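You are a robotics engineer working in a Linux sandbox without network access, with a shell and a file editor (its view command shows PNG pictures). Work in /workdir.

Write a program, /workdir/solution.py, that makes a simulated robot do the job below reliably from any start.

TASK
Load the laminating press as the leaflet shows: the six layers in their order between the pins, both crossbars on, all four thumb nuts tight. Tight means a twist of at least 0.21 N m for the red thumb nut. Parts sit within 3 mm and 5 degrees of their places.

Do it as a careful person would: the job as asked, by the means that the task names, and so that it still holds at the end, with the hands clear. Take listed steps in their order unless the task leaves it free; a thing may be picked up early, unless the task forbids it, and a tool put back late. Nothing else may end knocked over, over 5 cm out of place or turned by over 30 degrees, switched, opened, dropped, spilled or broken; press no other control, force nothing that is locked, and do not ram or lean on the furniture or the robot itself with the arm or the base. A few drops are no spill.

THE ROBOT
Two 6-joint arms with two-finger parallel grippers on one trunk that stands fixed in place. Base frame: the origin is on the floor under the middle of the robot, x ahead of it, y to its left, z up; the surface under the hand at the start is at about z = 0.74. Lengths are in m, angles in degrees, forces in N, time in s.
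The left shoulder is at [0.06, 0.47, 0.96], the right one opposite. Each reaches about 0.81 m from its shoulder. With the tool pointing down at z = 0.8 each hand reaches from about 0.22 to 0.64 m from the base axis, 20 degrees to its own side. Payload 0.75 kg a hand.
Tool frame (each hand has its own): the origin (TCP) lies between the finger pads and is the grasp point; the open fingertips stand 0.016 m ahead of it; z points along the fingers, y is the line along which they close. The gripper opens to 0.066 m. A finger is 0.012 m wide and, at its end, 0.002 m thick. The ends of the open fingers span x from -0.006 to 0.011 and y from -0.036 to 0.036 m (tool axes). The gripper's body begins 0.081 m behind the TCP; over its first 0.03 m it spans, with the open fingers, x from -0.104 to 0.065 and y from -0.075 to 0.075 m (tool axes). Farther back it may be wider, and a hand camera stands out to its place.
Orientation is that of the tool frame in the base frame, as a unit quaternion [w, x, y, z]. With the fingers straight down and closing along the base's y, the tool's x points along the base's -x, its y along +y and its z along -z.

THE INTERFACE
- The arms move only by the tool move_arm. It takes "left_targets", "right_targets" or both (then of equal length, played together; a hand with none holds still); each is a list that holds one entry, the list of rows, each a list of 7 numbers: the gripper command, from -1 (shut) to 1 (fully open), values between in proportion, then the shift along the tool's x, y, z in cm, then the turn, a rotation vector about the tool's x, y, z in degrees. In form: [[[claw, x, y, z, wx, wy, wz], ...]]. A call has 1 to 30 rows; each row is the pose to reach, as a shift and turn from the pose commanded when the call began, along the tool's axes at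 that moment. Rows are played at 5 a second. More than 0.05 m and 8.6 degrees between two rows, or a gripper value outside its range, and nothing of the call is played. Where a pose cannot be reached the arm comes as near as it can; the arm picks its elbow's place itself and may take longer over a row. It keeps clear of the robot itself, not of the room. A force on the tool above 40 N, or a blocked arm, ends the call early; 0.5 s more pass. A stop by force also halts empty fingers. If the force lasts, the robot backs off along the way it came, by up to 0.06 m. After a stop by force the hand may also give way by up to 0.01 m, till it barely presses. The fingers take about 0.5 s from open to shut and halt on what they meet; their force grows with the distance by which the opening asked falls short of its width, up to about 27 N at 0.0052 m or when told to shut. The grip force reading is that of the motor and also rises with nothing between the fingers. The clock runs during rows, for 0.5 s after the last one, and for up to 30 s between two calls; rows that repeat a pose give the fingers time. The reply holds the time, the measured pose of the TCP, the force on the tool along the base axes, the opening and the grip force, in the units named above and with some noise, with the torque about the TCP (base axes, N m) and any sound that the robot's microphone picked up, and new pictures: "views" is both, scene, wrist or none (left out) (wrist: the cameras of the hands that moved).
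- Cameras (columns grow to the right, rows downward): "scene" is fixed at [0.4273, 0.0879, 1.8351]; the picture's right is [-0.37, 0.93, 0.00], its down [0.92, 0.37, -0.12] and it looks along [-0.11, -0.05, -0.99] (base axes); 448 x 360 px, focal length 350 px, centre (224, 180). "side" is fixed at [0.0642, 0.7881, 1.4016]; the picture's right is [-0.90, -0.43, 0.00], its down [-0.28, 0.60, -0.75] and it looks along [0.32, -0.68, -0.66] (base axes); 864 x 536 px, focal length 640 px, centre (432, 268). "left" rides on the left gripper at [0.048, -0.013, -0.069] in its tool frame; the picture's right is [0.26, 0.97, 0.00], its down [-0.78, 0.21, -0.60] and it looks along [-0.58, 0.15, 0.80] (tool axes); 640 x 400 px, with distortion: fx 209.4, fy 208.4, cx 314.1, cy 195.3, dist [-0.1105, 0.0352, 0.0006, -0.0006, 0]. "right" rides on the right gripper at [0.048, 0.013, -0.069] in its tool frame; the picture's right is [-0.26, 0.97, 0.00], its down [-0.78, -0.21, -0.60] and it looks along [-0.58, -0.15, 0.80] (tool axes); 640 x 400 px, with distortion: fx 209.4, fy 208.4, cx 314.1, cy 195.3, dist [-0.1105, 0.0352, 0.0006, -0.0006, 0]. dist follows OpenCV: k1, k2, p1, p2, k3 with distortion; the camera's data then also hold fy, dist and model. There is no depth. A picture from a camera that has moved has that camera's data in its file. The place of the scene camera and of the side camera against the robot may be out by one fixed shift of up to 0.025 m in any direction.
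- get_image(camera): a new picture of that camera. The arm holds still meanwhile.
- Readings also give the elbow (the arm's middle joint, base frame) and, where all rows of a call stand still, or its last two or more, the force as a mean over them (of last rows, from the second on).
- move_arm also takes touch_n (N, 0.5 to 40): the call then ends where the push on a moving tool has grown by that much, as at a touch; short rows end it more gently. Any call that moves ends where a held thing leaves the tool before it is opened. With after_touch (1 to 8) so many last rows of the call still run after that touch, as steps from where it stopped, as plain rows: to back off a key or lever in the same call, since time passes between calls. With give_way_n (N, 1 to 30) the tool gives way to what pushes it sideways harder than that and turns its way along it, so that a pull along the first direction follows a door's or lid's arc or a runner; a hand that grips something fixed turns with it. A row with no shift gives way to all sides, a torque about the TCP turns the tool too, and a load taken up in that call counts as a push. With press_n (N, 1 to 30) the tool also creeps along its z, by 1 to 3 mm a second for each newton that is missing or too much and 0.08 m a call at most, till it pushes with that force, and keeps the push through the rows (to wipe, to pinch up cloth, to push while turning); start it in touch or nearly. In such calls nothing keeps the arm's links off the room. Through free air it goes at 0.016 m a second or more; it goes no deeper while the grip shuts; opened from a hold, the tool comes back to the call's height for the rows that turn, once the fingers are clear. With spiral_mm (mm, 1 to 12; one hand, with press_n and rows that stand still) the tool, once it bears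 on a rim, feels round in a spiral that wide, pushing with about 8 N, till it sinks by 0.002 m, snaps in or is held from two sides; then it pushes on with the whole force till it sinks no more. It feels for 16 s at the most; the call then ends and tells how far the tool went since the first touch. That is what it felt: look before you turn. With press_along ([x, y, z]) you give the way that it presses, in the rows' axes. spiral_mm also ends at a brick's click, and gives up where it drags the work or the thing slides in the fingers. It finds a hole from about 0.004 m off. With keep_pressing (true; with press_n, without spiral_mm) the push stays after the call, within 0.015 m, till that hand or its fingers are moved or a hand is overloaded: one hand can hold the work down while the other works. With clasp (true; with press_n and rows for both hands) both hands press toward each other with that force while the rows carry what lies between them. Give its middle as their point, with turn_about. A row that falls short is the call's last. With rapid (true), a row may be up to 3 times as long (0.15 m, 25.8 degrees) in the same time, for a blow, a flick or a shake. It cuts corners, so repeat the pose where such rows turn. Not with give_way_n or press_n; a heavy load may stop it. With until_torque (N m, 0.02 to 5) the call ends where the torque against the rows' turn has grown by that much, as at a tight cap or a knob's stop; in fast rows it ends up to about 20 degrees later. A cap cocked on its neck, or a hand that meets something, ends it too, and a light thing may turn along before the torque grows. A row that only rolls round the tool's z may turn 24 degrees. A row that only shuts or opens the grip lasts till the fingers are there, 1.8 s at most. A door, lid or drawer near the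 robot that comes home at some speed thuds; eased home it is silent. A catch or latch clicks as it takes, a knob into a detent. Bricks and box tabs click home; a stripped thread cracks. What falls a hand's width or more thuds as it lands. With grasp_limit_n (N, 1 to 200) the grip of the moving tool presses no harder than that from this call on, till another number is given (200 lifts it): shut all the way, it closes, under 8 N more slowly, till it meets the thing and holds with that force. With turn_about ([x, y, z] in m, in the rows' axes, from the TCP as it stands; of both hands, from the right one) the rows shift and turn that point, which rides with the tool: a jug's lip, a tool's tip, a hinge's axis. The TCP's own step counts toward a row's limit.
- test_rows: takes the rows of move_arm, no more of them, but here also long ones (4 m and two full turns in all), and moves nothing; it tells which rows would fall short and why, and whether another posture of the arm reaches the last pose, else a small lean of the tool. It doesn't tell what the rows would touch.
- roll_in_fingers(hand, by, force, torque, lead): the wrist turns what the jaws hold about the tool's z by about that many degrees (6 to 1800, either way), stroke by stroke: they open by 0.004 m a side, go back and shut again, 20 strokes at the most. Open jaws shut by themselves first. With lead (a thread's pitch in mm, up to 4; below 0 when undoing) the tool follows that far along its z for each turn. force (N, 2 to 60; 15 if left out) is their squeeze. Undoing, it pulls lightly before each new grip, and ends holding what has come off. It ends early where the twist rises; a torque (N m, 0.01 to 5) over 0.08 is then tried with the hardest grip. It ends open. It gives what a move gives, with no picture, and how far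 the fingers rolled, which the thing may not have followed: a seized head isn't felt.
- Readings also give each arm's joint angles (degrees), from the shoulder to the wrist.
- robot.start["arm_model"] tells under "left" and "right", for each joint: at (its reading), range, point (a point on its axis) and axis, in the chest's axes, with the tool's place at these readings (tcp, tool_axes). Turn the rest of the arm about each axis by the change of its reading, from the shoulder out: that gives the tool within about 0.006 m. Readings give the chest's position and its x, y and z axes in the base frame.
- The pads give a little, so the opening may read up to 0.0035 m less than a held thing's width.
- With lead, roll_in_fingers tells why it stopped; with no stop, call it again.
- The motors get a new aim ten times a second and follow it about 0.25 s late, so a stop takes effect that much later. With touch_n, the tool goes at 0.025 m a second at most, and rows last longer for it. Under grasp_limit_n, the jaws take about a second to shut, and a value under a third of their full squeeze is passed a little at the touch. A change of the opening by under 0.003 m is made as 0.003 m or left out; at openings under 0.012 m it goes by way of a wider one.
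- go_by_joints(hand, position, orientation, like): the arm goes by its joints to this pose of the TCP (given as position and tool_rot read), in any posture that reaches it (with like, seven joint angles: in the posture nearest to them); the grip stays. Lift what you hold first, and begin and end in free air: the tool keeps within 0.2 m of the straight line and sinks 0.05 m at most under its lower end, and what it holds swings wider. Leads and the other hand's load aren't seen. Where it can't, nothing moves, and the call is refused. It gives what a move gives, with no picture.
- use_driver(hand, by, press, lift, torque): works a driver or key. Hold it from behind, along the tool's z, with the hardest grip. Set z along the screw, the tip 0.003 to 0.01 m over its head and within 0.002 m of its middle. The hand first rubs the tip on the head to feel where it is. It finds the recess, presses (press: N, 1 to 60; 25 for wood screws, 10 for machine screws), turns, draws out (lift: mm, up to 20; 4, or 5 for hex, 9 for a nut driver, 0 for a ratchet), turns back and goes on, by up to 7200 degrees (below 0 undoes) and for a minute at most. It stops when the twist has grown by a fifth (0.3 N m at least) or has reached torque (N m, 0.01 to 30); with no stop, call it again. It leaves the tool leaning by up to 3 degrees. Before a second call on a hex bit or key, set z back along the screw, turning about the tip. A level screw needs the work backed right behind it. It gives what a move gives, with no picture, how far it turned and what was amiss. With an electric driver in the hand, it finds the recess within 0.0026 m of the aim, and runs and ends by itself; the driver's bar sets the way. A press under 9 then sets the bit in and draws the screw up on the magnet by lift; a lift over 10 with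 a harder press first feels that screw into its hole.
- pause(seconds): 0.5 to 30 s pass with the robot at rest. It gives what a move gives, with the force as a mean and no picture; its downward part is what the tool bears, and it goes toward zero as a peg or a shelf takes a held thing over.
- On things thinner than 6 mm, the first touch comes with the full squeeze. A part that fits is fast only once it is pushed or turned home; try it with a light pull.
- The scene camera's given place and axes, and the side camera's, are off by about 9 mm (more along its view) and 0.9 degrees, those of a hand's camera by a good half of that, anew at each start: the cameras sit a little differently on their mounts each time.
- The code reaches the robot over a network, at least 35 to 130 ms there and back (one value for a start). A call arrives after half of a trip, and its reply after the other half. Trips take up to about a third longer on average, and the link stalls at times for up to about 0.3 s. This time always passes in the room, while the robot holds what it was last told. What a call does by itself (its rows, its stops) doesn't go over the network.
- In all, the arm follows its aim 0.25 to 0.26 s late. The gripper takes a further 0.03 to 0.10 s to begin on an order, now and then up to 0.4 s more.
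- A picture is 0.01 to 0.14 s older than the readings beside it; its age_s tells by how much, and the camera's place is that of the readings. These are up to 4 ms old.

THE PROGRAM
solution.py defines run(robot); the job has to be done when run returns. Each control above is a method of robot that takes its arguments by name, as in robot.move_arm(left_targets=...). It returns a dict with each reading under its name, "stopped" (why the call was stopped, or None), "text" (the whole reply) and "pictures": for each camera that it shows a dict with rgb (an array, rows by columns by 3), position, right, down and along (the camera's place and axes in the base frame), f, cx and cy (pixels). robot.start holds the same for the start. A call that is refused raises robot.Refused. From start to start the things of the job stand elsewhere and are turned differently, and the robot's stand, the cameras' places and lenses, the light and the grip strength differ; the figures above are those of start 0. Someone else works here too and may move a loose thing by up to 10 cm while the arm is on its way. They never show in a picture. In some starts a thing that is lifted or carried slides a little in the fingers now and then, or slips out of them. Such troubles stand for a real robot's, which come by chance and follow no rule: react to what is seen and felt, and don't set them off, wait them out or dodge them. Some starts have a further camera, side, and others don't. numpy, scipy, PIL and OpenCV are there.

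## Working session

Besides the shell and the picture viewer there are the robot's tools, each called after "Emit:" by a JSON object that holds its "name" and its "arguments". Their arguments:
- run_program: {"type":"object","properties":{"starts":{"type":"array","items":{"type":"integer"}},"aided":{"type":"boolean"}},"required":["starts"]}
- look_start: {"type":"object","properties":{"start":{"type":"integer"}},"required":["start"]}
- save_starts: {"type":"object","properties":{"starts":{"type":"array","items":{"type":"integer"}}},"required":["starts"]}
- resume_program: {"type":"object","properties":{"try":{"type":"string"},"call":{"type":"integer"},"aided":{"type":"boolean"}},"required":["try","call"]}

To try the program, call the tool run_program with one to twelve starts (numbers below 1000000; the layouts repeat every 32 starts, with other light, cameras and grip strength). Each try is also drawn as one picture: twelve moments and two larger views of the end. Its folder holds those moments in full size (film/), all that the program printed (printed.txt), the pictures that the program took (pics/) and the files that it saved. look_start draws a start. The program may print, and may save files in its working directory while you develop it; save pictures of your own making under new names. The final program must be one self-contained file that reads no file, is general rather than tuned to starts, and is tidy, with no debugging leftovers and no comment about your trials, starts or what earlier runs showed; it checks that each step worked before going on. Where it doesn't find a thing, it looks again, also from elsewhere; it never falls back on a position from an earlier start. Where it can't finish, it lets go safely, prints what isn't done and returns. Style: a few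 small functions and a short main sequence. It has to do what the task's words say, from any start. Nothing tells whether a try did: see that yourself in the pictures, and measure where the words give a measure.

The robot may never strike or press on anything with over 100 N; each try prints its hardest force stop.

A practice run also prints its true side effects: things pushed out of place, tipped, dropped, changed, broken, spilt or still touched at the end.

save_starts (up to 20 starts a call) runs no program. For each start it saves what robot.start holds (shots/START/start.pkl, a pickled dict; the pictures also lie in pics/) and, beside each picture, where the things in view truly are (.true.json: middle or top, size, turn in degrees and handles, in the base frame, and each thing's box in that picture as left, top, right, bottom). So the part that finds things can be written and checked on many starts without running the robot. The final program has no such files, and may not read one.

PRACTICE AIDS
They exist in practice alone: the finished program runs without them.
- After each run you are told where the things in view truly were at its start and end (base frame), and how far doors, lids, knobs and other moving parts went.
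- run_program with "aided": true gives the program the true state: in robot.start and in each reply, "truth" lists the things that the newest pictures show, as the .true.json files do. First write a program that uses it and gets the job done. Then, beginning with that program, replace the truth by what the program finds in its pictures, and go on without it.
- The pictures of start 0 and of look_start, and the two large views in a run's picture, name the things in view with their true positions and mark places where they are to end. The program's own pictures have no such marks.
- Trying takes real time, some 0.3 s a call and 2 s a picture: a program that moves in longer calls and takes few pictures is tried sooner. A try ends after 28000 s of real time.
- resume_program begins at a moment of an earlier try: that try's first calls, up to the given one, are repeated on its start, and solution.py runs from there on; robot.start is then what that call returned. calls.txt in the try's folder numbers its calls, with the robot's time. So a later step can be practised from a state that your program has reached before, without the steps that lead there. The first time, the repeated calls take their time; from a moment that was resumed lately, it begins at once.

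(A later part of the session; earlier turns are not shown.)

```bash
cd /workdir && cat src/p1_geometry.py src/p2_vision.py
```

```text
"""Loads the laminating press: six layers, two crossbars, four thumb nuts.

The scene camera tells roughly where things are. Each hand's camera is calibrated on its own
fingers and on the press bed, and then measures parts by fitting their edges. Lengths are in
metres and angles in degrees. A pose is a 4 x 4 matrix; a thing's origin is the middle of its top
face, with x along its length.
"""
import itertools
from collections import namedtuple

import cv2
import numpy as np
from numpy.linalg import inv, norm
from scipy.optimize import least_squares
from scipy.spatial import ConvexHull
from scipy.spatial.transform import Rotation


class Trouble(Exception):
    """A step did not work."""


# ---------------------------------------------------------------- poses and solids

def shift(x=0.0, y=0.0, z=0.0):
    pose = np.eye(4)
    pose[:3, 3] = x, y, z
    return pose


def turn(x=0.0, y=0.0, z=0.0):
    pose = np.eye(4)
    pose[:3, :3] = cv2.Rodrigues(np.radians([x, y, z]))[0]
    return pose


def turn_of(pose):
    return Rotation.from_matrix(pose[:3, :3]).as_rotvec(degrees=True)


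def yaw_of(pose):
    return np.degrees(np.arctan2(pose[1, 0], pose[0, 0]))


def tilt_of(pose):
    return np.degrees(np.arccos(min(1.0, abs(pose[2, 2]))))


def level(pose, z):
    return shift(pose[0, 3], pose[1, 3], z) @ turn(z=yaw_of(pose))


def nudge(pose, step):
    """The pose after a shift and a turn (six numbers) along its own axes."""
    return pose @ shift(*step[:3]) @ turn(*step[3:])


def gap(pose, other):
    """The nudge that leads from one pose to the other."""
    between = inv(pose) @ other
    return np.r_[between[:3, 3], turn_of(between)]


def apply(pose, points):
    return np.asarray(points, float) @ pose[:3, :3].T + pose[:3, 3]


def wrap(angle, period=360):
    return (angle + period / 2) % period - period / 2


class Solid:
    """A convex piece: its planes, and points spaced along its edges."""

    def __init__(self, corners, spacing=0.002):
        self.corners = corners = np.asarray(corners, float)
        hull = ConvexHull(corners)
        normals = hull.equations[:, :3]
        self.planes = np.unique(hull.equations.round(7), axis=0)
        rows = []
        for face, neighbours in enumerate(hull.neighbors):
            for k, other in enumerate(neighbours):
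                if other > face and normals[face] @ normals[other] < 0.999:
                    a, b = corners[np.delete(hull.simplices[face], k)]
                    n = max(1, int(norm(b - a) / spacing))
                    rows += [(a + (b - a) * (i + 0.5) / n, (b - a) / n, normals[face], normals[other])
                             for i in range(n)]
        self.edges = np.array(rows).transpose(1, 0, 2)

    def outline(self, eye):
        """Points and directions of the silhouette and of the sharp edges that face the eye."""
        points, steps, first, second = self.edges
        a, b = ((eye - points) * first).sum(1), ((eye - points) * second).sum(1)
        seen = (a * b < 0) | ((np.minimum(a, b) > 0) & ((first * second).sum(1) < 0.3))
        return np.stack([points[seen], steps[seen]])

    def hides(self, eye, points, grown=-1e-4):
        a = self.planes[:, :3] @ eye + self.planes[:, 3] - grown
        b = points @ self.planes[:, :3].T + self.planes[:, 3] - grown
        crossing = a / (a - b + 1e-15)
        entry, leaving = np.where(a > 0, crossing, 0).max(-1), np.where(b > 0, crossing, 1).min(-1)
        return ~((a > 0) & (b > 0)).any(-1) & (entry < leaving)

    def distance(self, points):
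        return (points @ self.planes[:, :3].T + self.planes[:, 3]).max(-1)


def slab(length, width, thickness):
    return Solid(list(itertools.product((-length / 2, length / 2), (-width / 2, width / 2), (-thickness, 0))))


def post(x, y, *rings):
    """A round upright piece, given as rings of (height, radius)."""
    angles = np.radians(np.arange(0, 360, 12))
    return Solid([(x + r * np.cos(a), y + r * np.sin(a), z) for z, r in rings for a in angles])


# ---------------------------------------------------------------- the things of the job

TABLE = 0.74
BED_TOP = TABLE + 0.0305
STUD_TOP, PIN_TOP, POST_RADIUS = 0.089, 0.040, 0.004
STUDS = [(x, y) for x in (-0.055, 0.055) for y in (-0.05, 0.05)]
PINS = [(side * x, y) for side in (-1, 1) for x, y in ((0.083, -0.0296), (0.1046, 0), (0.083, 0.0296))]


def bed_solids():
    solids, r = [slab(0.2694, 0.1494, 0.0265)], POST_RADIUS
    for x, y in STUDS:
        solids += [post(x, y, (0.001, 0.009), (0.00105, 0.009)), post(x, y, (0, r), (0.055, r)),
                   post(x, y, (0.055, r), (STUD_TOP - 0.001, r), (STUD_TOP, r - 0.001))]
    return solids + [post(x, y, (0, r), (PIN_TOP - 0.002, r), (PIN_TOP, r - 0.002)) for x, y in PINS]


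class Thing:
    """A part. Its guides are the pins or studs of the bed, whose height is given."""

    def __init__(self, name, colour, size, solids=None, holes=(), guides=STUD_TOP):
        self.name, self.colour, self.size, self.guides = name, colour, np.array(size), guides
        self.solids = (solids or [slab(*size)]) + [post(x, 0, (0, r), (5e-5, r)) for x, r in holes]
        self.round, self.thin, self.is_layer = size[0] == size[1], size[2] < 0.006, guides == PIN_TOP
        self.covers = {"green", "plywood", "white", "black"} - {colour} if self.is_layer else ()  # may lie on it
        self.face = np.array(list(itertools.product(*(np.linspace(-s / 2, s / 2, int(s / 0.004)) for s in size[:2]), [0])))
        if self.round:
            self.face = self.face[norm(self.face, axis=1) < size[0] / 2]
        self.surface = np.vstack([self.face] + [solid.edges[0] for solid in self.solids])
        self.pose = self.seat = None
        self.handled = self.fell = False
        self.turned = self.twist = 0.0

    def distance(self, other, pose=None):
        """About how far the other thing is from this one, here or at another pose."""
        return self.solids[0].distance(apply(inv(self.pose if pose is None else pose) @ other.pose, other.surface)).min()


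def layer(name, colour, thickness):
    return Thing(name, colour, (0.2, 0.05, thickness), guides=PIN_TOP)


def crossbar():
    return Thing("crossbar", "tan", (0.136, 0.028, 0.018), holes=[(-0.05, 0.0045), (0.05, 0.0045)])


def thumb_nut():
    head, collar = post(0, 0, (-0.012, 0.0159), (0, 0.0159)), post(0, 0, (-0.018, 0.009), (-0.012, 0.009))
    bore = post(0, 0, (-0.01805, 0.0042), (-0.018, 0.0042))
    return Thing("thumb nut", "red", (0.032, 0.032, 0.018), [head, collar, bore], [(0, 0.0042)])


def press_bed():
    return Thing("press bed", "brown", (0.27, 0.15, BED_TOP - TABLE), bed_solids())


def leaflet():
    return Thing("leaflet", "white", (0.42, 0.297, 0.002))


# ---------------------------------------------------------------- seeing

# Brightness, redness and blueness against the table's (as logarithms), how much they vary,
# and how much glare of the lamps may lie on them.
COLOURS = {
    "table": ((-0.04, 0.0, 0.0), (0.12, 0.03, 0.035), 0),
    "floor": ((-0.15, 0.06, -0.19), (0.17, 0.03, 0.05), 0),
    "deep black": ((-1.05, 0.02, 0.0), (0.25, 0.05, 0.06), 0),
    "black": ((-0.55, 0.05, -0.035), (0.11, 0.03, 0.035), 0.25),
    "white": ((0.38, 0.0, 0.0), (0.09, 0.035, 0.05), 0),
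    "green": ((-0.15, -0.20, -0.22), (0.20, 0.05, 0.05), 0.4),
    "plywood": ((0.25, 0.11, -0.23), (0.11, 0.035, 0.05), 0),
    "tan": ((0.03, 0.22, -0.42), (0.17, 0.04, 0.06), 0.2),
    "brown": ((-0.55, 0.29, -0.23), (0.16, 0.05, 0.055), 0.35),
    "red": ((-0.65, 0.85, -0.10), (0.30, 0.18, 0.10), 0.25),
}


def with_glare(colour, glare):
    green, red, blue = np.log(np.exp(2.2 * (colour[0] + np.r_[0, colour[1:]])) + glare * np.array([1, 1.1, 0.92])) / 2.2
    return np.float32([green, red - green, blue - green])


def sample(image, pixels):
    flat = np.asarray(pixels, np.float32).reshape(len(pixels), -1, 2)
    values = cv2.remap(image, flat, None, cv2.INTER_CUBIC, borderMode=cv2.BORDER_REPLICATE)
    return values.reshape(*pixels.shape[:-1], 3)


def floor_grid(centre, half, z, cell):
    xs, ys = (np.arange(c - h, c + h, cell) for c, h in zip(centre, half))
    return np.stack(np.meshgrid(xs, ys, [z], indexing="ij"), -1)[:, :, 0]


def footprint(thing, yaw, cell, margin=0.0):
    """The thing's outline, turned and grown, as a mask on a floor grid."""
    n = int((norm(thing.size[:2] / 2 + margin) + 0.012) / cell)
    x, y = np.mgrid[-n:n + 1, -n:n + 1] * cell
    c, s = np.cos(np.radians(yaw)), np.sin(np.radians(yaw))
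    if thing.round:
        return np.hypot(x, y) - thing.size[0] / 2 - margin
    return np.maximum(abs(c * x + s * y) - thing.size[0] / 2, abs(c * y - s * x) - thing.size[1] / 2) - margin


def correlate(image, mask, border=cv2.BORDER_CONSTANT):
    return cv2.filter2D(np.float32(image), -1, np.float32(mask), borderType=border)


class View:
    """A picture, the pose of its camera, and the solids (pose, solid) that block its sight."""

    def __init__(self, picture, pose, table_colour=0.0, blinds=()):
        self.picture, self.pose, self.table_colour, self.blinds = picture, pose, table_colour, list(blinds)
        self.rgb = cv2.GaussianBlur(np.float32(picture["rgb"]), (0, 0), 0.5)
        self.contrast = self.rgb @ np.float32([[0.33, 0.34, 0.33], [1, -1, 0], [0.4, 0.4, -0.8]]).T

    def project(self, points):
        lens, local = self.picture, apply(inv(self.pose), points)
        x, y = np.moveaxis(local[..., :2] / np.maximum(local[..., 2:], 1e-3), -1, 0)
        k1, k2, p1, p2, k3 = lens.get("dist", np.zeros(5))
        r2 = x * x + y * y
        radial = 1 + r2 * (k1 + r2 * (k2 + r2 * k3))
        u = x * radial + 2 * p1 * x * y + p2 * (r2 + 2 * x * x)
        v = y * radial + 2 * p2 * x * y + p1 * (r2 + 2 * y * y)
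        return np.stack([lens["f"] * u + lens["cx"], lens.get("fy", lens["f"]) * v + lens["cy"]], -1)

    def sees(self, points, others=(), margin=0.001):
        """Which of the points lie in the picture, with neither a blind nor another thing before them."""
        pixels = self.project(points)
        seen = (pixels > 2).all(-1) & (pixels < np.array(self.rgb.shape[1::-1]) - 3).all(-1)
        for pose, solid in self.blinds + [(other.pose, other.solids[0]) for other in others]:
            back = inv(pose)
            seen[seen] = ~solid.hides(apply(back, self.pose[:3, 3]), apply(back, points[seen]), margin)
        return seen

    def unclaimed(self, points, thing, others):
        """Which of the points are seen and are not in line with another thing of that thing's colour."""
        eye = self.pose[:3, 3]
        return self.sees(eye + 2 * (points - eye), [other for other in others if other.colour == thing.colour], 0.004)

    def colours(self, points):
        red, green, blue = np.moveaxis(np.log(np.maximum(sample(self.rgb, self.project(points)), 4)), -1, 0)
        return np.stack([green, red - green, blue - green], -1) - np.float32(self.table_colour)

    def materials(self, points):
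        """For each material, how likely it is that the picture shows it at these points."""
        colours = self.colours(points)
        odds = {}
        for name, (colour, spread, glare) in COLOURS.items():
            shades = [with_glare(colour, glare * share) for share in ((0, 0.3, 0.6, 1) if glare else (0,))]
            misses = [np.square(colours - shade) @ np.float32(spread) ** -2 for shade in shades]
            odds[name] = (1 + np.min(misses, 0) / 6) ** -5
        odds["black"] += odds.pop("deep black")
        total = sum(odds.values()) + 0.002
        return {name: odd / total for name, odd in odds.items()}

    def shows(self, thing, pose, others=()):
        """How much of what would be seen of the thing's top at that pose has the thing's colour and is no other's."""
        points = apply(pose, thing.face)
        return (self.materials(points)[thing.colour] * self.unclaimed(points, thing, others)).sum() / max(1, self.sees(points).sum())

    def balance(self, centre):
        """Takes the commonest greyish colour round a place as that of the table."""
        points = floor_grid(centre, (0.2, 0.35), TABLE, 0.005)
        colours = (self.colours(points) + self.table_colour)[self.sees(points)]
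        colours = colours[(abs(colours[:, 1:]) < 0.2).all(1)]
        mode = np.median(colours, 0)
        for _ in range(10):
            mode = np.average(colours, 0, np.exp(-(((colours - mode) / (0.25, 0.05, 0.05)) ** 2).sum(1)))
        self.table_colour = mode

    def search(self, thing, centre, half, z, cell=0.002, covers=(), taken=()):
        """The level pose in an area at which the thing's outline best fits its colour, and a score."""
        points = floor_grid(centre, np.add(half, thing.size[0] / 2 + 0.01), z, cell)
        seen, materials = self.sees(points), self.materials(points)
        own = materials[thing.colour] * self.unclaimed(points, thing, taken)
        foreign = (1 - own - 0.9 * sum(materials[name] for name in covers)) * seen
        allowed = (abs(points[..., :2] - centre[:2]) <= half).all(-1)
        best = (-np.inf, None)
        for yaw in [0] if thing.round else range(0, 180, 3):
            outline = footprint(thing, yaw, cell)
            inside, rim = outline < 0, (outline > 0.001) & (outline < 0.009)
            score = correlate(own - foreign, inside / inside.sum()) - correlate(own, rim / rim.sum())
            at = np.unravel_index(np.where(allowed, score, -9).argmax(), score.shape)
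            if score[at] > best[0]:
                best = score[at], shift(*points[at]) @ turn(z=yaw)
        return best[::-1]

    def edges_near(self, points, steps, reach):
        """For each point of an outline the picture's edge within reach: its pixel, normal and weight."""
        pixels = self.project(points)
        along = self.project(points + steps / 2) - self.project(points - steps / 2)
        length = norm(along, axis=1) + 1e-9
        along /= length[:, None]
        normal = along[:, ::-1] * (1, -1)
        offsets = np.arange(-reach - 1, reach + 1.1, 0.5)
        line = pixels[:, None] + offsets[:, None] * normal[:, None]
        profile = sum(sample(self.contrast, line + side * along[:, None]) for side in (-1, 0, 1)) / 3
        slope, offsets = norm(profile[:, 2:] - profile[:, :-2], axis=2), offsets[2:-2]
        before, here, after = slope[:, :-2], slope[:, 1:-1], slope[:, 2:]
        merit = np.sqrt(here) * (here >= before) * (here > after) * np.exp(-(offsets / reach) ** 2)
        peak = np.arange(len(points)), merit.argmax(1)
        fine = 0.25 * (before - after)[peak] / ((before - 2 * here + after)[peak] - 1e-9)
        found = pixels + (offsets[peak[1]] + np.clip(fine, -0.25, 0.25))[:, None] * normal
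        return found, normal, np.clip((here[peak] - 3) / 8, 0, 1) * (merit[peak] > 0), np.minimum(length / 3, 1)

    def outline(self, thing, pose, others):
        eye = apply(inv(pose), self.pose[:3, 3])
        points, steps = np.concatenate([solid.outline(eye) for solid in thing.solids], 1)
        seen = self.sees(apply(pose, points), others)
        for solid in thing.solids:
            seen[seen] = ~solid.hides(eye, points[seen])
        return points[seen], steps[seen]

    def fit_outline(self, outline, pose, expected, spread, reaches):
        """Draws outline(pose) onto the picture's edges. Gives the pose and the share that lies on edges."""
        prior, small = np.diag(1 / np.square(spread)), np.repeat([1e-6, 1e-3], 3)
        for reach in reaches:
            points, steps = outline(pose)
            if len(points) < 10:
                return pose, 0.0
            found, normal, strength, length = self.edges_near(apply(pose, points), steps @ pose[:3, :3].T, reach)
            across = lambda at: (self.project(apply(at, points)) * normal).sum(1)
            rates = (np.array([across(nudge(pose, step)) for step in np.diag(small)]) - across(pose)).T / small
            for _ in range(4):
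                miss = (found * normal).sum(1) - across(pose)
                weighted = rates.T * (strength * length / (1 + (miss / (0.4 * reach)) ** 2) ** 2 * (2 / reach) ** 2)
                self.certainty = weighted @ rates + prior
                pose = nudge(pose, np.linalg.solve(self.certainty, weighted @ miss + prior @ gap(pose, expected)))
        return pose, np.average((strength > 0.2) & (abs(miss) < 0.9), weights=length)

    def fit(self, thing, expected, spread, others=(), starts=(), reaches=(8, 5, 3, 2, 2)):
        """The thing's pose by its edges, tried from the expected pose and from further starts."""
        fits = [self.fit_outline(lambda at: self.outline(thing, at, others), start, expected, spread, reaches)
                for start in [expected, *starts]]
        return max(fits, key=lambda fit: fit[1])
```

```bash
cd /workdir && cat src/p3_arm.py src/p4_bench.py
```

```text
# ---------------------------------------------------------------- the arms

FULL_OPENING, FINGER_END = 0.066, 0.016
DOWN = turn(y=180)
LOWEST = np.array([-170, -100, 26, -100, 12, -170])
HIGHEST = np.array([170, 69, 152, 100, 122, 170])


def finger_edges(opening):
    """Points and directions of the fingers' silhouette in the hand's camera, in the tool frame."""
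    lines = [((8.1, 0.1, 16), (-2.0, 0.1, 16), 8), ((8.1, 1.4, 16), (13.1, 17.3, -14), 20),
             ((-2.0, 0.1, 16), (-23.4, 6.1, -44), 40)]
    points = np.vstack([np.linspace(a, b, n + 2)[1:-1] for a, b, n in lines]) / 1000 + (0, opening / 2, 0)
    steps = np.vstack([[np.subtract(b, a) / n] * n for a, b, n in lines]) / 1000
    return np.vstack([points, points * (1, -1, 1)]), np.vstack([steps, steps * (1, -1, 1)])


def finger_blind(side):
    """What a finger hides from the hand's camera."""
    corners = [(8, 0, 16), (-2, 0, 16), (9, 2, 16), (-29, 7.5, -60), (20, 7.5, -60), (15, 3, -14),
               (30, 60, -40), (-29, 60, -40), (30, 60, -60), (-29, 60, -60)]
    return Solid(np.multiply(corners, (0.001, 0.001 * side, 0.001)), spacing=1)


class Arm:
    """One arm. Poses are true ones: the readings, corrected by what the calibration found."""

    def __init__(self, robot, side):
        self.robot, self.side, self.sign = robot, side, 1 if side == "right" else -1
        model = robot.start["arm_model"][side]
        shoulder, elbow, wrist = np.array(model["point"])[[1, 3, 5]]
        self.shoulder = shoulder + np.round(robot.start["chest position"], 3)
        self.upper, self.forearm, self.hand = norm(elbow - shoulder), norm(wrist - elbow), norm(model["tcp"] - wrist)
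        ahead, _, up = apply(turn(z=-self.sign * model["at"][0]), elbow - shoulder)
        self.kink = np.degrees(np.arctan2(ahead, up)) - model["at"][1]
        self.bias, self.drift, self.base = np.zeros(6), np.zeros(6), np.eye(4)
        self.blinds = {side: finger_blind(side) for side in (-1, 1)}
        self.claw, self.table_colour = 1.0, 0.0
        self.load = self.grasp = None
        self.read(robot.start)
        self.aim = self.joints.copy()
        self.mount = inv(self.pose) @ camera_pose(robot.start["pictures"][side])

    def forward(self, joints):
        a, b, c, d, e, f = joints * np.array([self.sign, 1, 1, self.sign, 1, self.sign])
        return (shift(*self.shoulder) @ turn(z=a) @ turn(y=b + self.kink) @ shift(z=self.upper) @ turn(y=c - self.kink)
                @ shift(z=self.forearm) @ turn(z=d) @ turn(y=e) @ turn(z=f) @ shift(z=self.hand))

    def pose_at(self, joints):
        return self.base @ self.forward(joints + self.bias)

    def joints_for(self, pose):
        x, y, z = pose[:3, 3] - self.base[:3, 3] - self.hand * pose[:3, 2] - self.shoulder
        bend = np.arccos(np.clip((x * x + y * y + z * z - self.upper ** 2 - self.forearm ** 2)
                                 / (2 * self.upper * self.forearm), -1, 1))
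        rise = np.arctan2(np.hypot(x, y), z) - np.arctan2(np.sin(bend), self.upper / self.forearm + np.cos(bend))
        swing, rise, bend = np.degrees([np.arctan2(y, x), rise, bend])
        w = (turn(z=swing) @ turn(y=rise + bend)).T @ pose
        roll, pitch, twist = np.degrees([np.arctan2(w[1, 2], w[0, 2]), np.arccos(w[2, 2]), np.arctan2(w[2, 1], -w[2, 0])])
        return np.array([self.sign * swing, rise - self.kink, bend + self.kink,
                         self.sign * roll, pitch, self.sign * twist]) - self.bias

    def reaches(self, pose):
        joints = self.joints_for(pose)
        return bool(((joints > LOWEST) & (joints < HIGHEST)).all())

    def read(self, reply):
        """Takes in a reply. The coarse joint readings are refined by the finer one of the position."""
        self.reply, self.opening = reply, reply[self.side + "_opening"]
        joints = np.delete(np.array(reply[self.side + "_joint angles"], float), 2)
        here = self.forward(joints)[:3, 3]
        rates = np.array([self.forward(joints + step)[:3, 3] - here for step in np.eye(6) * 0.01]).T / 0.01
        miss = reply[self.side + "_position"] - here
        self.joints = joints + rates.T @ np.linalg.solve(rates @ rates.T + np.eye(3) * 2e-5, miss)
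        self.pose = self.pose_at(self.joints)

    def play(self, aims, **options):
        """Sends joint aims as rows. Tells whether they all ran."""
        for first in range(0, len(aims), 30):
            part, origin = aims[first:first + 30], self.forward(self.aim)
            rows = [[self.claw, *(gap(origin, self.forward(aim)) * np.repeat([100, 1], 3)).tolist()] for aim in part]
            reply = self.robot.move_arm(**{self.side + "_targets": [rows]}, **options)
            self.read(reply)
            self.aim = part[-1]
            if reply["stopped"] or "out of reach" in reply["text"]:
                self.aim = self.joints.copy()
                return False
        return True

    def anchor(self):
        """Orders the present pose outright, so that the pose from which rows count is known exactly."""
        pose = self.forward(self.aim)
        rotation = np.roll(Rotation.from_matrix(pose[:3, :3]).as_quat(), 1)
        self.read(self.robot.go_by_joints(hand=self.side, position=pose[:3, 3].tolist(), orientation=rotation.tolist(),
                                          like=np.insert(self.aim, 2, 0).tolist()))

    def lag(self, joints, way):
        """How far sag and friction keep the joints from their aims when they move that way (-1, 0 or 1)."""
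        radius = norm((self.forward(joints)[:3, 3] - self.shoulder)[:2])
        sag = np.array([0, 3.2 * radius - 0.2, 0.4, 0, 0, -0.05])
        return self.drift + sag - way * np.array([0.14, 1.9 * radius + 0.18, 0.38, 0.15, 0.26, 0.17])

    def follow(self, path, rest=1, **options):
        """Goes through joint angles, leading each joint by its lag. Tells which joints were to move."""
        aims, reached, way = [self.aim], self.joints.copy(), np.zeros(6)
        for joints in path:
            moving = abs(joints - reached) > 0.04
            way[moving], reached[moving] = np.sign(joints - reached)[moving], joints[moving]
            aim = np.clip(reached - self.lag(reached, way), LOWEST - (4, 3, 10, 30, 8, 4), HIGHEST + (4, 0.6, 6, 30, 3, 4))
            step = gap(self.forward(aims[-1]), self.forward(aim))
            aims += list(np.linspace(aims[-1], aim, 2 + int(max(norm(step[:3]) / 0.045, norm(step[3:]) / 8)))[1:])
        if not self.play(aims[1:] + aims[-1:] * rest, **options):
            raise Trouble(f"the {self.side} arm was stopped on its way")
        return way != 0

    def path_to(self, pose, speed):
        """Joint angles along an arc round the shoulder, eased at both ends."""
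        def polar(of):
            x, y, z = of[:3, 3] - self.shoulder
            swing = np.degrees(np.arctan2(y, x))
            return np.r_[swing, np.hypot(x, y), z, apply(turn(z=-swing), of[:3, 2])]

        first, last = np.r_[polar(self.pose), self.joints[5]], np.r_[polar(pose), self.joints_for(pose)[5]]
        travel = norm(pose[:3, 3] - self.pose[:3, 3]) / (0.2 * speed)
        rows = int(np.ceil(1.5 * max(travel, (abs(last - first)[[0, 6]].sum() + 60 * norm((last - first)[3:6])) / 10)))
        path = []
        for share in (1 - np.cos(np.linspace(0, np.pi, rows + 1)[1:])) / 2:
            swing, radius, height, *axis, twist = first + (last - first) * share
            frame = shift(radius, 0, height)
            frame[:3, 2] = axis / norm(axis)
            path.append(np.r_[self.joints_for(shift(*self.shoulder) @ turn(z=swing) @ frame)[:5], twist])
        return path

    def move(self, pose, speed=0.2):
        if speed > 0.05:
            self.drift = np.zeros(6)
        self.follow(self.path_to(pose, speed), rest=1 if speed > 0.05 else 4)

    def trimmed(self, pose):
        """Joint angles that bring the tool over the pose by the wrist alone, which has the least friction."""
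        def place(at):
            return np.r_[at[:2, 3] + FINGER_END * at[:2, 2], turn_of(at @ inv(pose))[2]]

        wrist = np.eye(6)[3:]
        rates = np.array([place(self.pose_at(self.joints + step)) - place(self.pose) for step in wrist]).T
        return self.joints + np.clip(np.linalg.solve(rates, place(pose) - place(self.pose)), -2, 2) @ wrist

    def settle(self, pose, within=0.0005):
        """Corrects until the tool is at the pose."""
        for _ in range(10):
            miss = gap(self.pose, pose)
            offset = (pose - self.pose)[:3] @ (0, 0, FINGER_END, 1)
            if norm(offset[:2]) > 0.002 or abs(offset[2]) > 0.0008 + within or norm(miss[3:5]) > 0.8:
                joints = self.joints_for(pose)
            elif norm(offset[:2]) > within or abs(miss[5]) > 500 * within:
                joints = self.trimmed(pose)
            else:
                return
            moved = self.follow(np.linspace(self.joints, joints, 3)[1:], rest=4)
            self.drift += 0.4 * moved * np.clip(self.joints - joints, -0.3, 0.3)

    def relax(self):
        """Aims at the present pose, so that the arm neither pushes nor creeps."""
        self.follow([self.joints])

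    def roll(self, angle):
        """Turns the last joint to that angle, clockwise seen from above. Gives the twist that it meets."""
        last = np.r_[self.aim[:5], self.sign * angle]
        if not self.play([*np.linspace(self.aim, last, 2 + int(norm(last - self.aim) / 23))[1:], last], until_torque=0.6):
            raise Trouble(f"the {self.side} wrist was stopped")
        return self.reply[self.side + "_ft_torque"][2]

    def wiggle(self):
        """Circles the wrist a little, so that a part that bears on a rim finds its way in."""
        self.play([self.aim + 0.8 * np.sin(t / 6) * np.r_[0, 0, 0, np.cos(t), np.sin(t), np.sin(1.7 * t)]
                   for t in np.linspace(0, 6 * np.pi, 25)] + [self.aim] * 2)

    def grip(self, opening, force=200):
        self.claw = float(np.clip(2 * opening / FULL_OPENING - 1, -1, 1))
        for _ in range(3):
            self.play([self.aim] * (1 if opening else 2), grasp_limit_n=force)
            if abs(self.opening - opening) < 0.003 or self.reply[self.side + "_gripper_force"] > 6:
                return

    def look(self):
        reply = self.robot.get_image(camera=self.side)
        blinds = [(self.pose @ shift(y=side * self.opening / 2), solid) for side, solid in self.blinds.items()]
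        return View(reply["pictures"][self.side], self.pose @ self.mount, self.table_colour, blinds)


def camera_pose(picture):
    pose = shift(*picture["position"])
    pose[:3, :3] = Rotation.from_matrix(np.c_[picture["right"], picture["down"], picture["along"]]).as_matrix()
    return pose


def upright(arm, x, y, z, twist=0.0):
    """The tool pointing down at a place, with the arm's last joint at about that angle."""
    swing = np.degrees(np.arctan2(y - arm.shoulder[1], x - arm.shoulder[0]))
    return shift(x, y, z) @ turn(z=swing - arm.sign * twist) @ DOWN


def park(arm):
    """Takes the arm up and out to its side, where it hides nothing."""
    aside = upright(arm, arm.shoulder[0] + 0.03, arm.shoulder[1] - arm.sign * 0.3, TABLE + 0.28)
    if norm(arm.pose[:3, 3] - aside[:3, 3]) > 0.06:
        arm.move(aside)
        arm.anchor()


# ---------------------------------------------------------------- calibration

def find_mount(arm, view):
    """Where the camera sits on the hand, by the fingers in its picture, and how well they fit."""
    edges, spread = finger_edges(arm.opening), np.repeat([0.01, 0.5], 3)
    fits = [view.fit_outline(lambda _: edges, arm.pose @ shift(*start), arm.pose, spread, (12, 8, 5, 3, 2))
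            for start in itertools.product((-0.006, 0, 0.006), repeat=3)]
    tool, share = max(fits, key=lambda fit: fit[1])
    return inv(tool) @ view.pose, share


def solve_errors(arm, bed, sightings):
    """Finds the joint offsets, base shift and camera mount that explain the sightings of the bed."""
    def misses(errors):
        arm.bias, arm.base, arm.mount = errors[:6], shift(*errors[6:9]), nudge(np.eye(4), errors[9:]) @ arm.finger_mount
        return np.concatenate([weight @ gap(seen, inv(arm.pose_at(joints) @ arm.mount) @ bed.pose)
                               for joints, seen, weight in sightings] + [errors / spread])

    spread = np.array([1.5, 0.4, 0.4, 3, 3, 3, 0.03, 0.03, 0.004, 0.0002, 0.0002, 0.0003, 0.2, 0.2, 0.2])
    misses(least_squares(misses, np.zeros(15), x_scale=spread, loss="soft_l1").x)
    arm.pose = arm.pose_at(arm.joints)


def calibrate(arm, bed):
    """Looks at the bed with the wrist turned in several ways and learns the arm's errors from it."""
    toward = bed.pose[:2, 3] - arm.shoulder[:2]
    sightings, mounts = [], []
    for back, height, twist in ((0.06, 0.25, 0), (0.08, 0.19, -50), (0, 0.23, -130), (0.14, 0.18, 0),
                                (0, 0.23, 130), (0.02, 0.18, 60)):
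        x, y = arm.shoulder[:2] + arm.base[:2, 3] + toward / norm(toward) * (min(norm(toward), 0.55) - back)
        arm.move(upright(arm, x, y, TABLE + height, twist))
        view = arm.look()
        if len(mounts) < 3:
            mounts.append(find_mount(arm, view))
            arm.finger_mount = max(mounts, key=lambda mount: mount[1])[0]
        guess = bed.pose
        if not sightings:
            view.balance((x, y))
            arm.table_colour = view.table_colour
            guess, _ = view.search(bed, bed.pose[:2, 3], (0.09, 0.09), BED_TOP, 0.003)
            guess = guess @ turn(z=180 * (guess[:3, 0] @ bed.pose[:3, 0] < 0))
        starts = [nudge(guess, step) for step in np.random.default_rng(0).normal(size=(4, 6)) * np.repeat([0.003, 1.5], 3)]
        seen, share = view.fit(bed, guess, np.repeat([0.02, 4], 3), starts=starts, reaches=(12, 8, 6, 4, 3, 3, 2, 2))
        note('calib', arm.side, round(share, 2), gap(bed.pose, seen), mounts[-1][1])  #DBG
        if share > 0.55:
            doubt = inv(view.certainty) + np.diag(np.repeat([0.0003, 0.12], 3) ** 2)
            sightings.append((arm.joints, inv(view.pose) @ seen, np.linalg.cholesky(inv(doubt)).T))
            solve_errors(arm, bed, sightings)
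    note('bias', arm.bias, arm.base[:3, 3], gap(arm.finger_mount, arm.mount))  #DBG
    if len(sightings) < 3:
        raise Trouble(f"the {arm.side} hand's camera does not make out the press bed")


# ---------------------------------------------------------------- the bench

MIDDLE, HALF, CELL = np.array([0.5, 0.0]), np.array([0.45, 0.75]), 0.002
REST_TOP, CARRY_HEIGHT = TABLE + 0.014, BED_TOP + STUD_TOP + 0.042


def cells(points):
    """Indices into the maps of the table."""
    index = np.rint((points[..., :2] - MIDDLE + HALF) / CELL).astype(int)
    return tuple(np.moveaxis(np.clip(index, 0, np.rint(2 * HALF / CELL).astype(int) - 1), -1, 0))


def height_map(things):
    heights = np.full(np.rint(2 * HALF / CELL).astype(int), TABLE - 0.008)
    for thing in things:
        points = apply(thing.pose, thing.surface)
        np.maximum.at(heights, cells(points), points[:, 2])
    return cv2.dilate(heights, np.ones((3, 3)))


def beside(thing, points, margin):
    """Which of the points lie over or under the thing or within a margin of that."""
    return (abs(apply(inv(thing.pose), points)[..., :2]) < thing.size[:2] / 2 + margin).all(-1)


def facing(pose, like):
    """Of the two poses of a symmetric thing the one that points like the other."""
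    return pose @ turn(z=180 * (pose[:3, 0] @ like[:3, 0] < 0))


def find_leaflet(view):
    """The pose of the leaning sheet, from the near edge of the largest white patch."""
    points = floor_grid(MIDDLE, HALF, TABLE, CELL)
    white = np.uint8((view.materials(points)["white"] > 0.5) & view.sees(points))
    patch = max(cv2.findContours(white, cv2.RETR_EXTERNAL, cv2.CHAIN_APPROX_SIMPLE)[0], key=cv2.contourArea)
    corners = cv2.approxPolyDP(cv2.convexHull(patch), 4, True)[:, 0, ::-1] * CELL + MIDDLE - HALF
    sides = [(a, b) for a, b in zip(corners, np.roll(corners, 1, 0)) if abs(a - b)[1] > 0.15]
    left, right = sorted(min(sides, key=lambda side: sum(side)[0]), key=lambda corner: -corner[1])
    foot = shift(*(left + right) / 2, TABLE) @ turn(z=np.degrees(np.arctan2(*(right - left)[::-1])))
    return foot @ turn(x=63) @ shift(y=0.1485)


class Bench:
    """The arms, and the things where they were seen last."""

    def __init__(self, robot, parts):
        self.robot, self.arms = robot, [Arm(robot, "left"), Arm(robot, "right")]
        self.bed, self.leaflet, self.parts = press_bed(), leaflet(), parts
        self.rails = Thing("rests", "tan", (0.01, 0.01, 0.01))
        self.rails.pose = np.eye(4)
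        self.scene_pose = None
        self.bare = self.smooth = True  # maps of where the table is empty, and where only loose parts are on it

    def loose(self):
        return [part for part in self.parts if part.seat is None and part.pose is not None]

    def seated(self):
        return [part for part in self.parts if part.seat is not None]

    def all_but(self, *left_out):
        return [thing for thing in [self.bed, self.leaflet, self.rails] + self.loose() + self.seated() if thing not in left_out]

    def set_bed(self, pose):
        self.bed.pose = pose
        for part in self.seated():
            part.pose = pose @ part.seat

    def make_way(self, arm):
        for other in self.arms:
            if other is not arm:
                park(other)

    def survey(self):
        """Finds everything anew with the scene camera."""
        self.make_way(None)
        picture = self.robot.get_image(camera="scene")["pictures"]["scene"]
        view = View(picture, camera_pose(picture) if self.scene_pose is None else self.scene_pose)
        view.balance(MIDDLE)
        self.leaflet.pose = find_leaflet(view)
        view.blinds = [(self.leaflet.pose @ shift(z=0.02), self.leaflet.solids[0])]
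        self.survey_bed(view)
        self.survey_parts(view)
        points = floor_grid(MIDDLE, HALF, TABLE, CELL)
        self.bare = cv2.medianBlur(np.uint8((view.materials(points)["table"] > 0.3) & view.sees(points)), 5) > 0
        under_parts = view.sees(points) & ~view.sees(points, self.loose(), 0.012)
        self.smooth = np.where(beside(self.bed, points, 0.01), self.smooth, self.bare | under_parts)

    def survey_parts(self, view):
        """Looks for each loose part where it was, and then everywhere for those that are not there."""
        top = max([0] + [part.seat[2, 3] for part in self.seated() if part.is_layer])
        found = [part for part in self.seated() if part.seat[2, 3] >= top]
        for anywhere, part in itertools.product((False, True), self.parts):
            if part.seat is None and part not in found and (anywhere or part.pose is not None and not part.fell):
                area = (MIDDLE, (0.3, 0.6), (REST_TOP if part.is_layer else TABLE) + part.size[2]) if anywhere \
                    else (part.pose[:2, 3], (0.012, 0.012), part.pose[2, 3])
                pose, score = view.search(part, *area, 0.003, part.covers, found)
                note('scene', part.name, pose, score) if anywhere else 0  #DBG
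                if score > 0.03 and anywhere:
                    part.pose = pose
                    found.append(part)
                elif score > 0.3 and (part.round or abs(wrap(yaw_of(pose) - yaw_of(part.pose), 180)) < 8):
                    found.append(part)

    def survey_bed(self, view):
        guess, score = view.search(self.bed, MIDDLE - (0.08, 0), (0.2, 0.35), BED_TOP, 0.003,
                                   {part.colour for part in self.seated()})
        pose, share = view.fit(self.bed, guess, (0.02, 0.02, 0.02, 0.1, 0.1, 5), reaches=(4, 3, 2, 2))
        note('scene bed', pose, score, share)  #DBG
        if score < 0.15 and share < 0.6:
            raise Trouble("the press bed is not in sight")
        if self.scene_pose is None:
            view.pose = self.scene_pose = shift(z=BED_TOP - pose[2, 3]) @ view.pose
        self.set_bed(facing(level(pose, BED_TOP), pose if self.bed.pose is None else self.bed.pose))

    def track_bed(self, view, *others):
        """Measures the bed in a hand's picture, searching for it if it has been moved."""
        expected = level(self.bed.pose, BED_TOP)
        for reaches in ((6, 4, 3, 2, 2), (14, 10, 6, 4, 3, 2, 2)):
            self.set_bed(expected)
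            pose, share = view.fit(self.bed, expected, (0.01, 0.01, 0.002, 0.4, 0.4, 3), [*self.seated(), *others], reaches=reaches)
            note('  bed', gap(expected, pose) * MM, share)  #DBG
            if share > 0.55:
                return self.set_bed(pose)
            guess, _ = view.search(self.bed, expected[:2, 3], (0.12, 0.12), BED_TOP, 0.003,
                                   {part.colour for part in [*self.seated(), *others]})
            expected = facing(guess, expected)
        raise Trouble("the press bed is not where it was")
```

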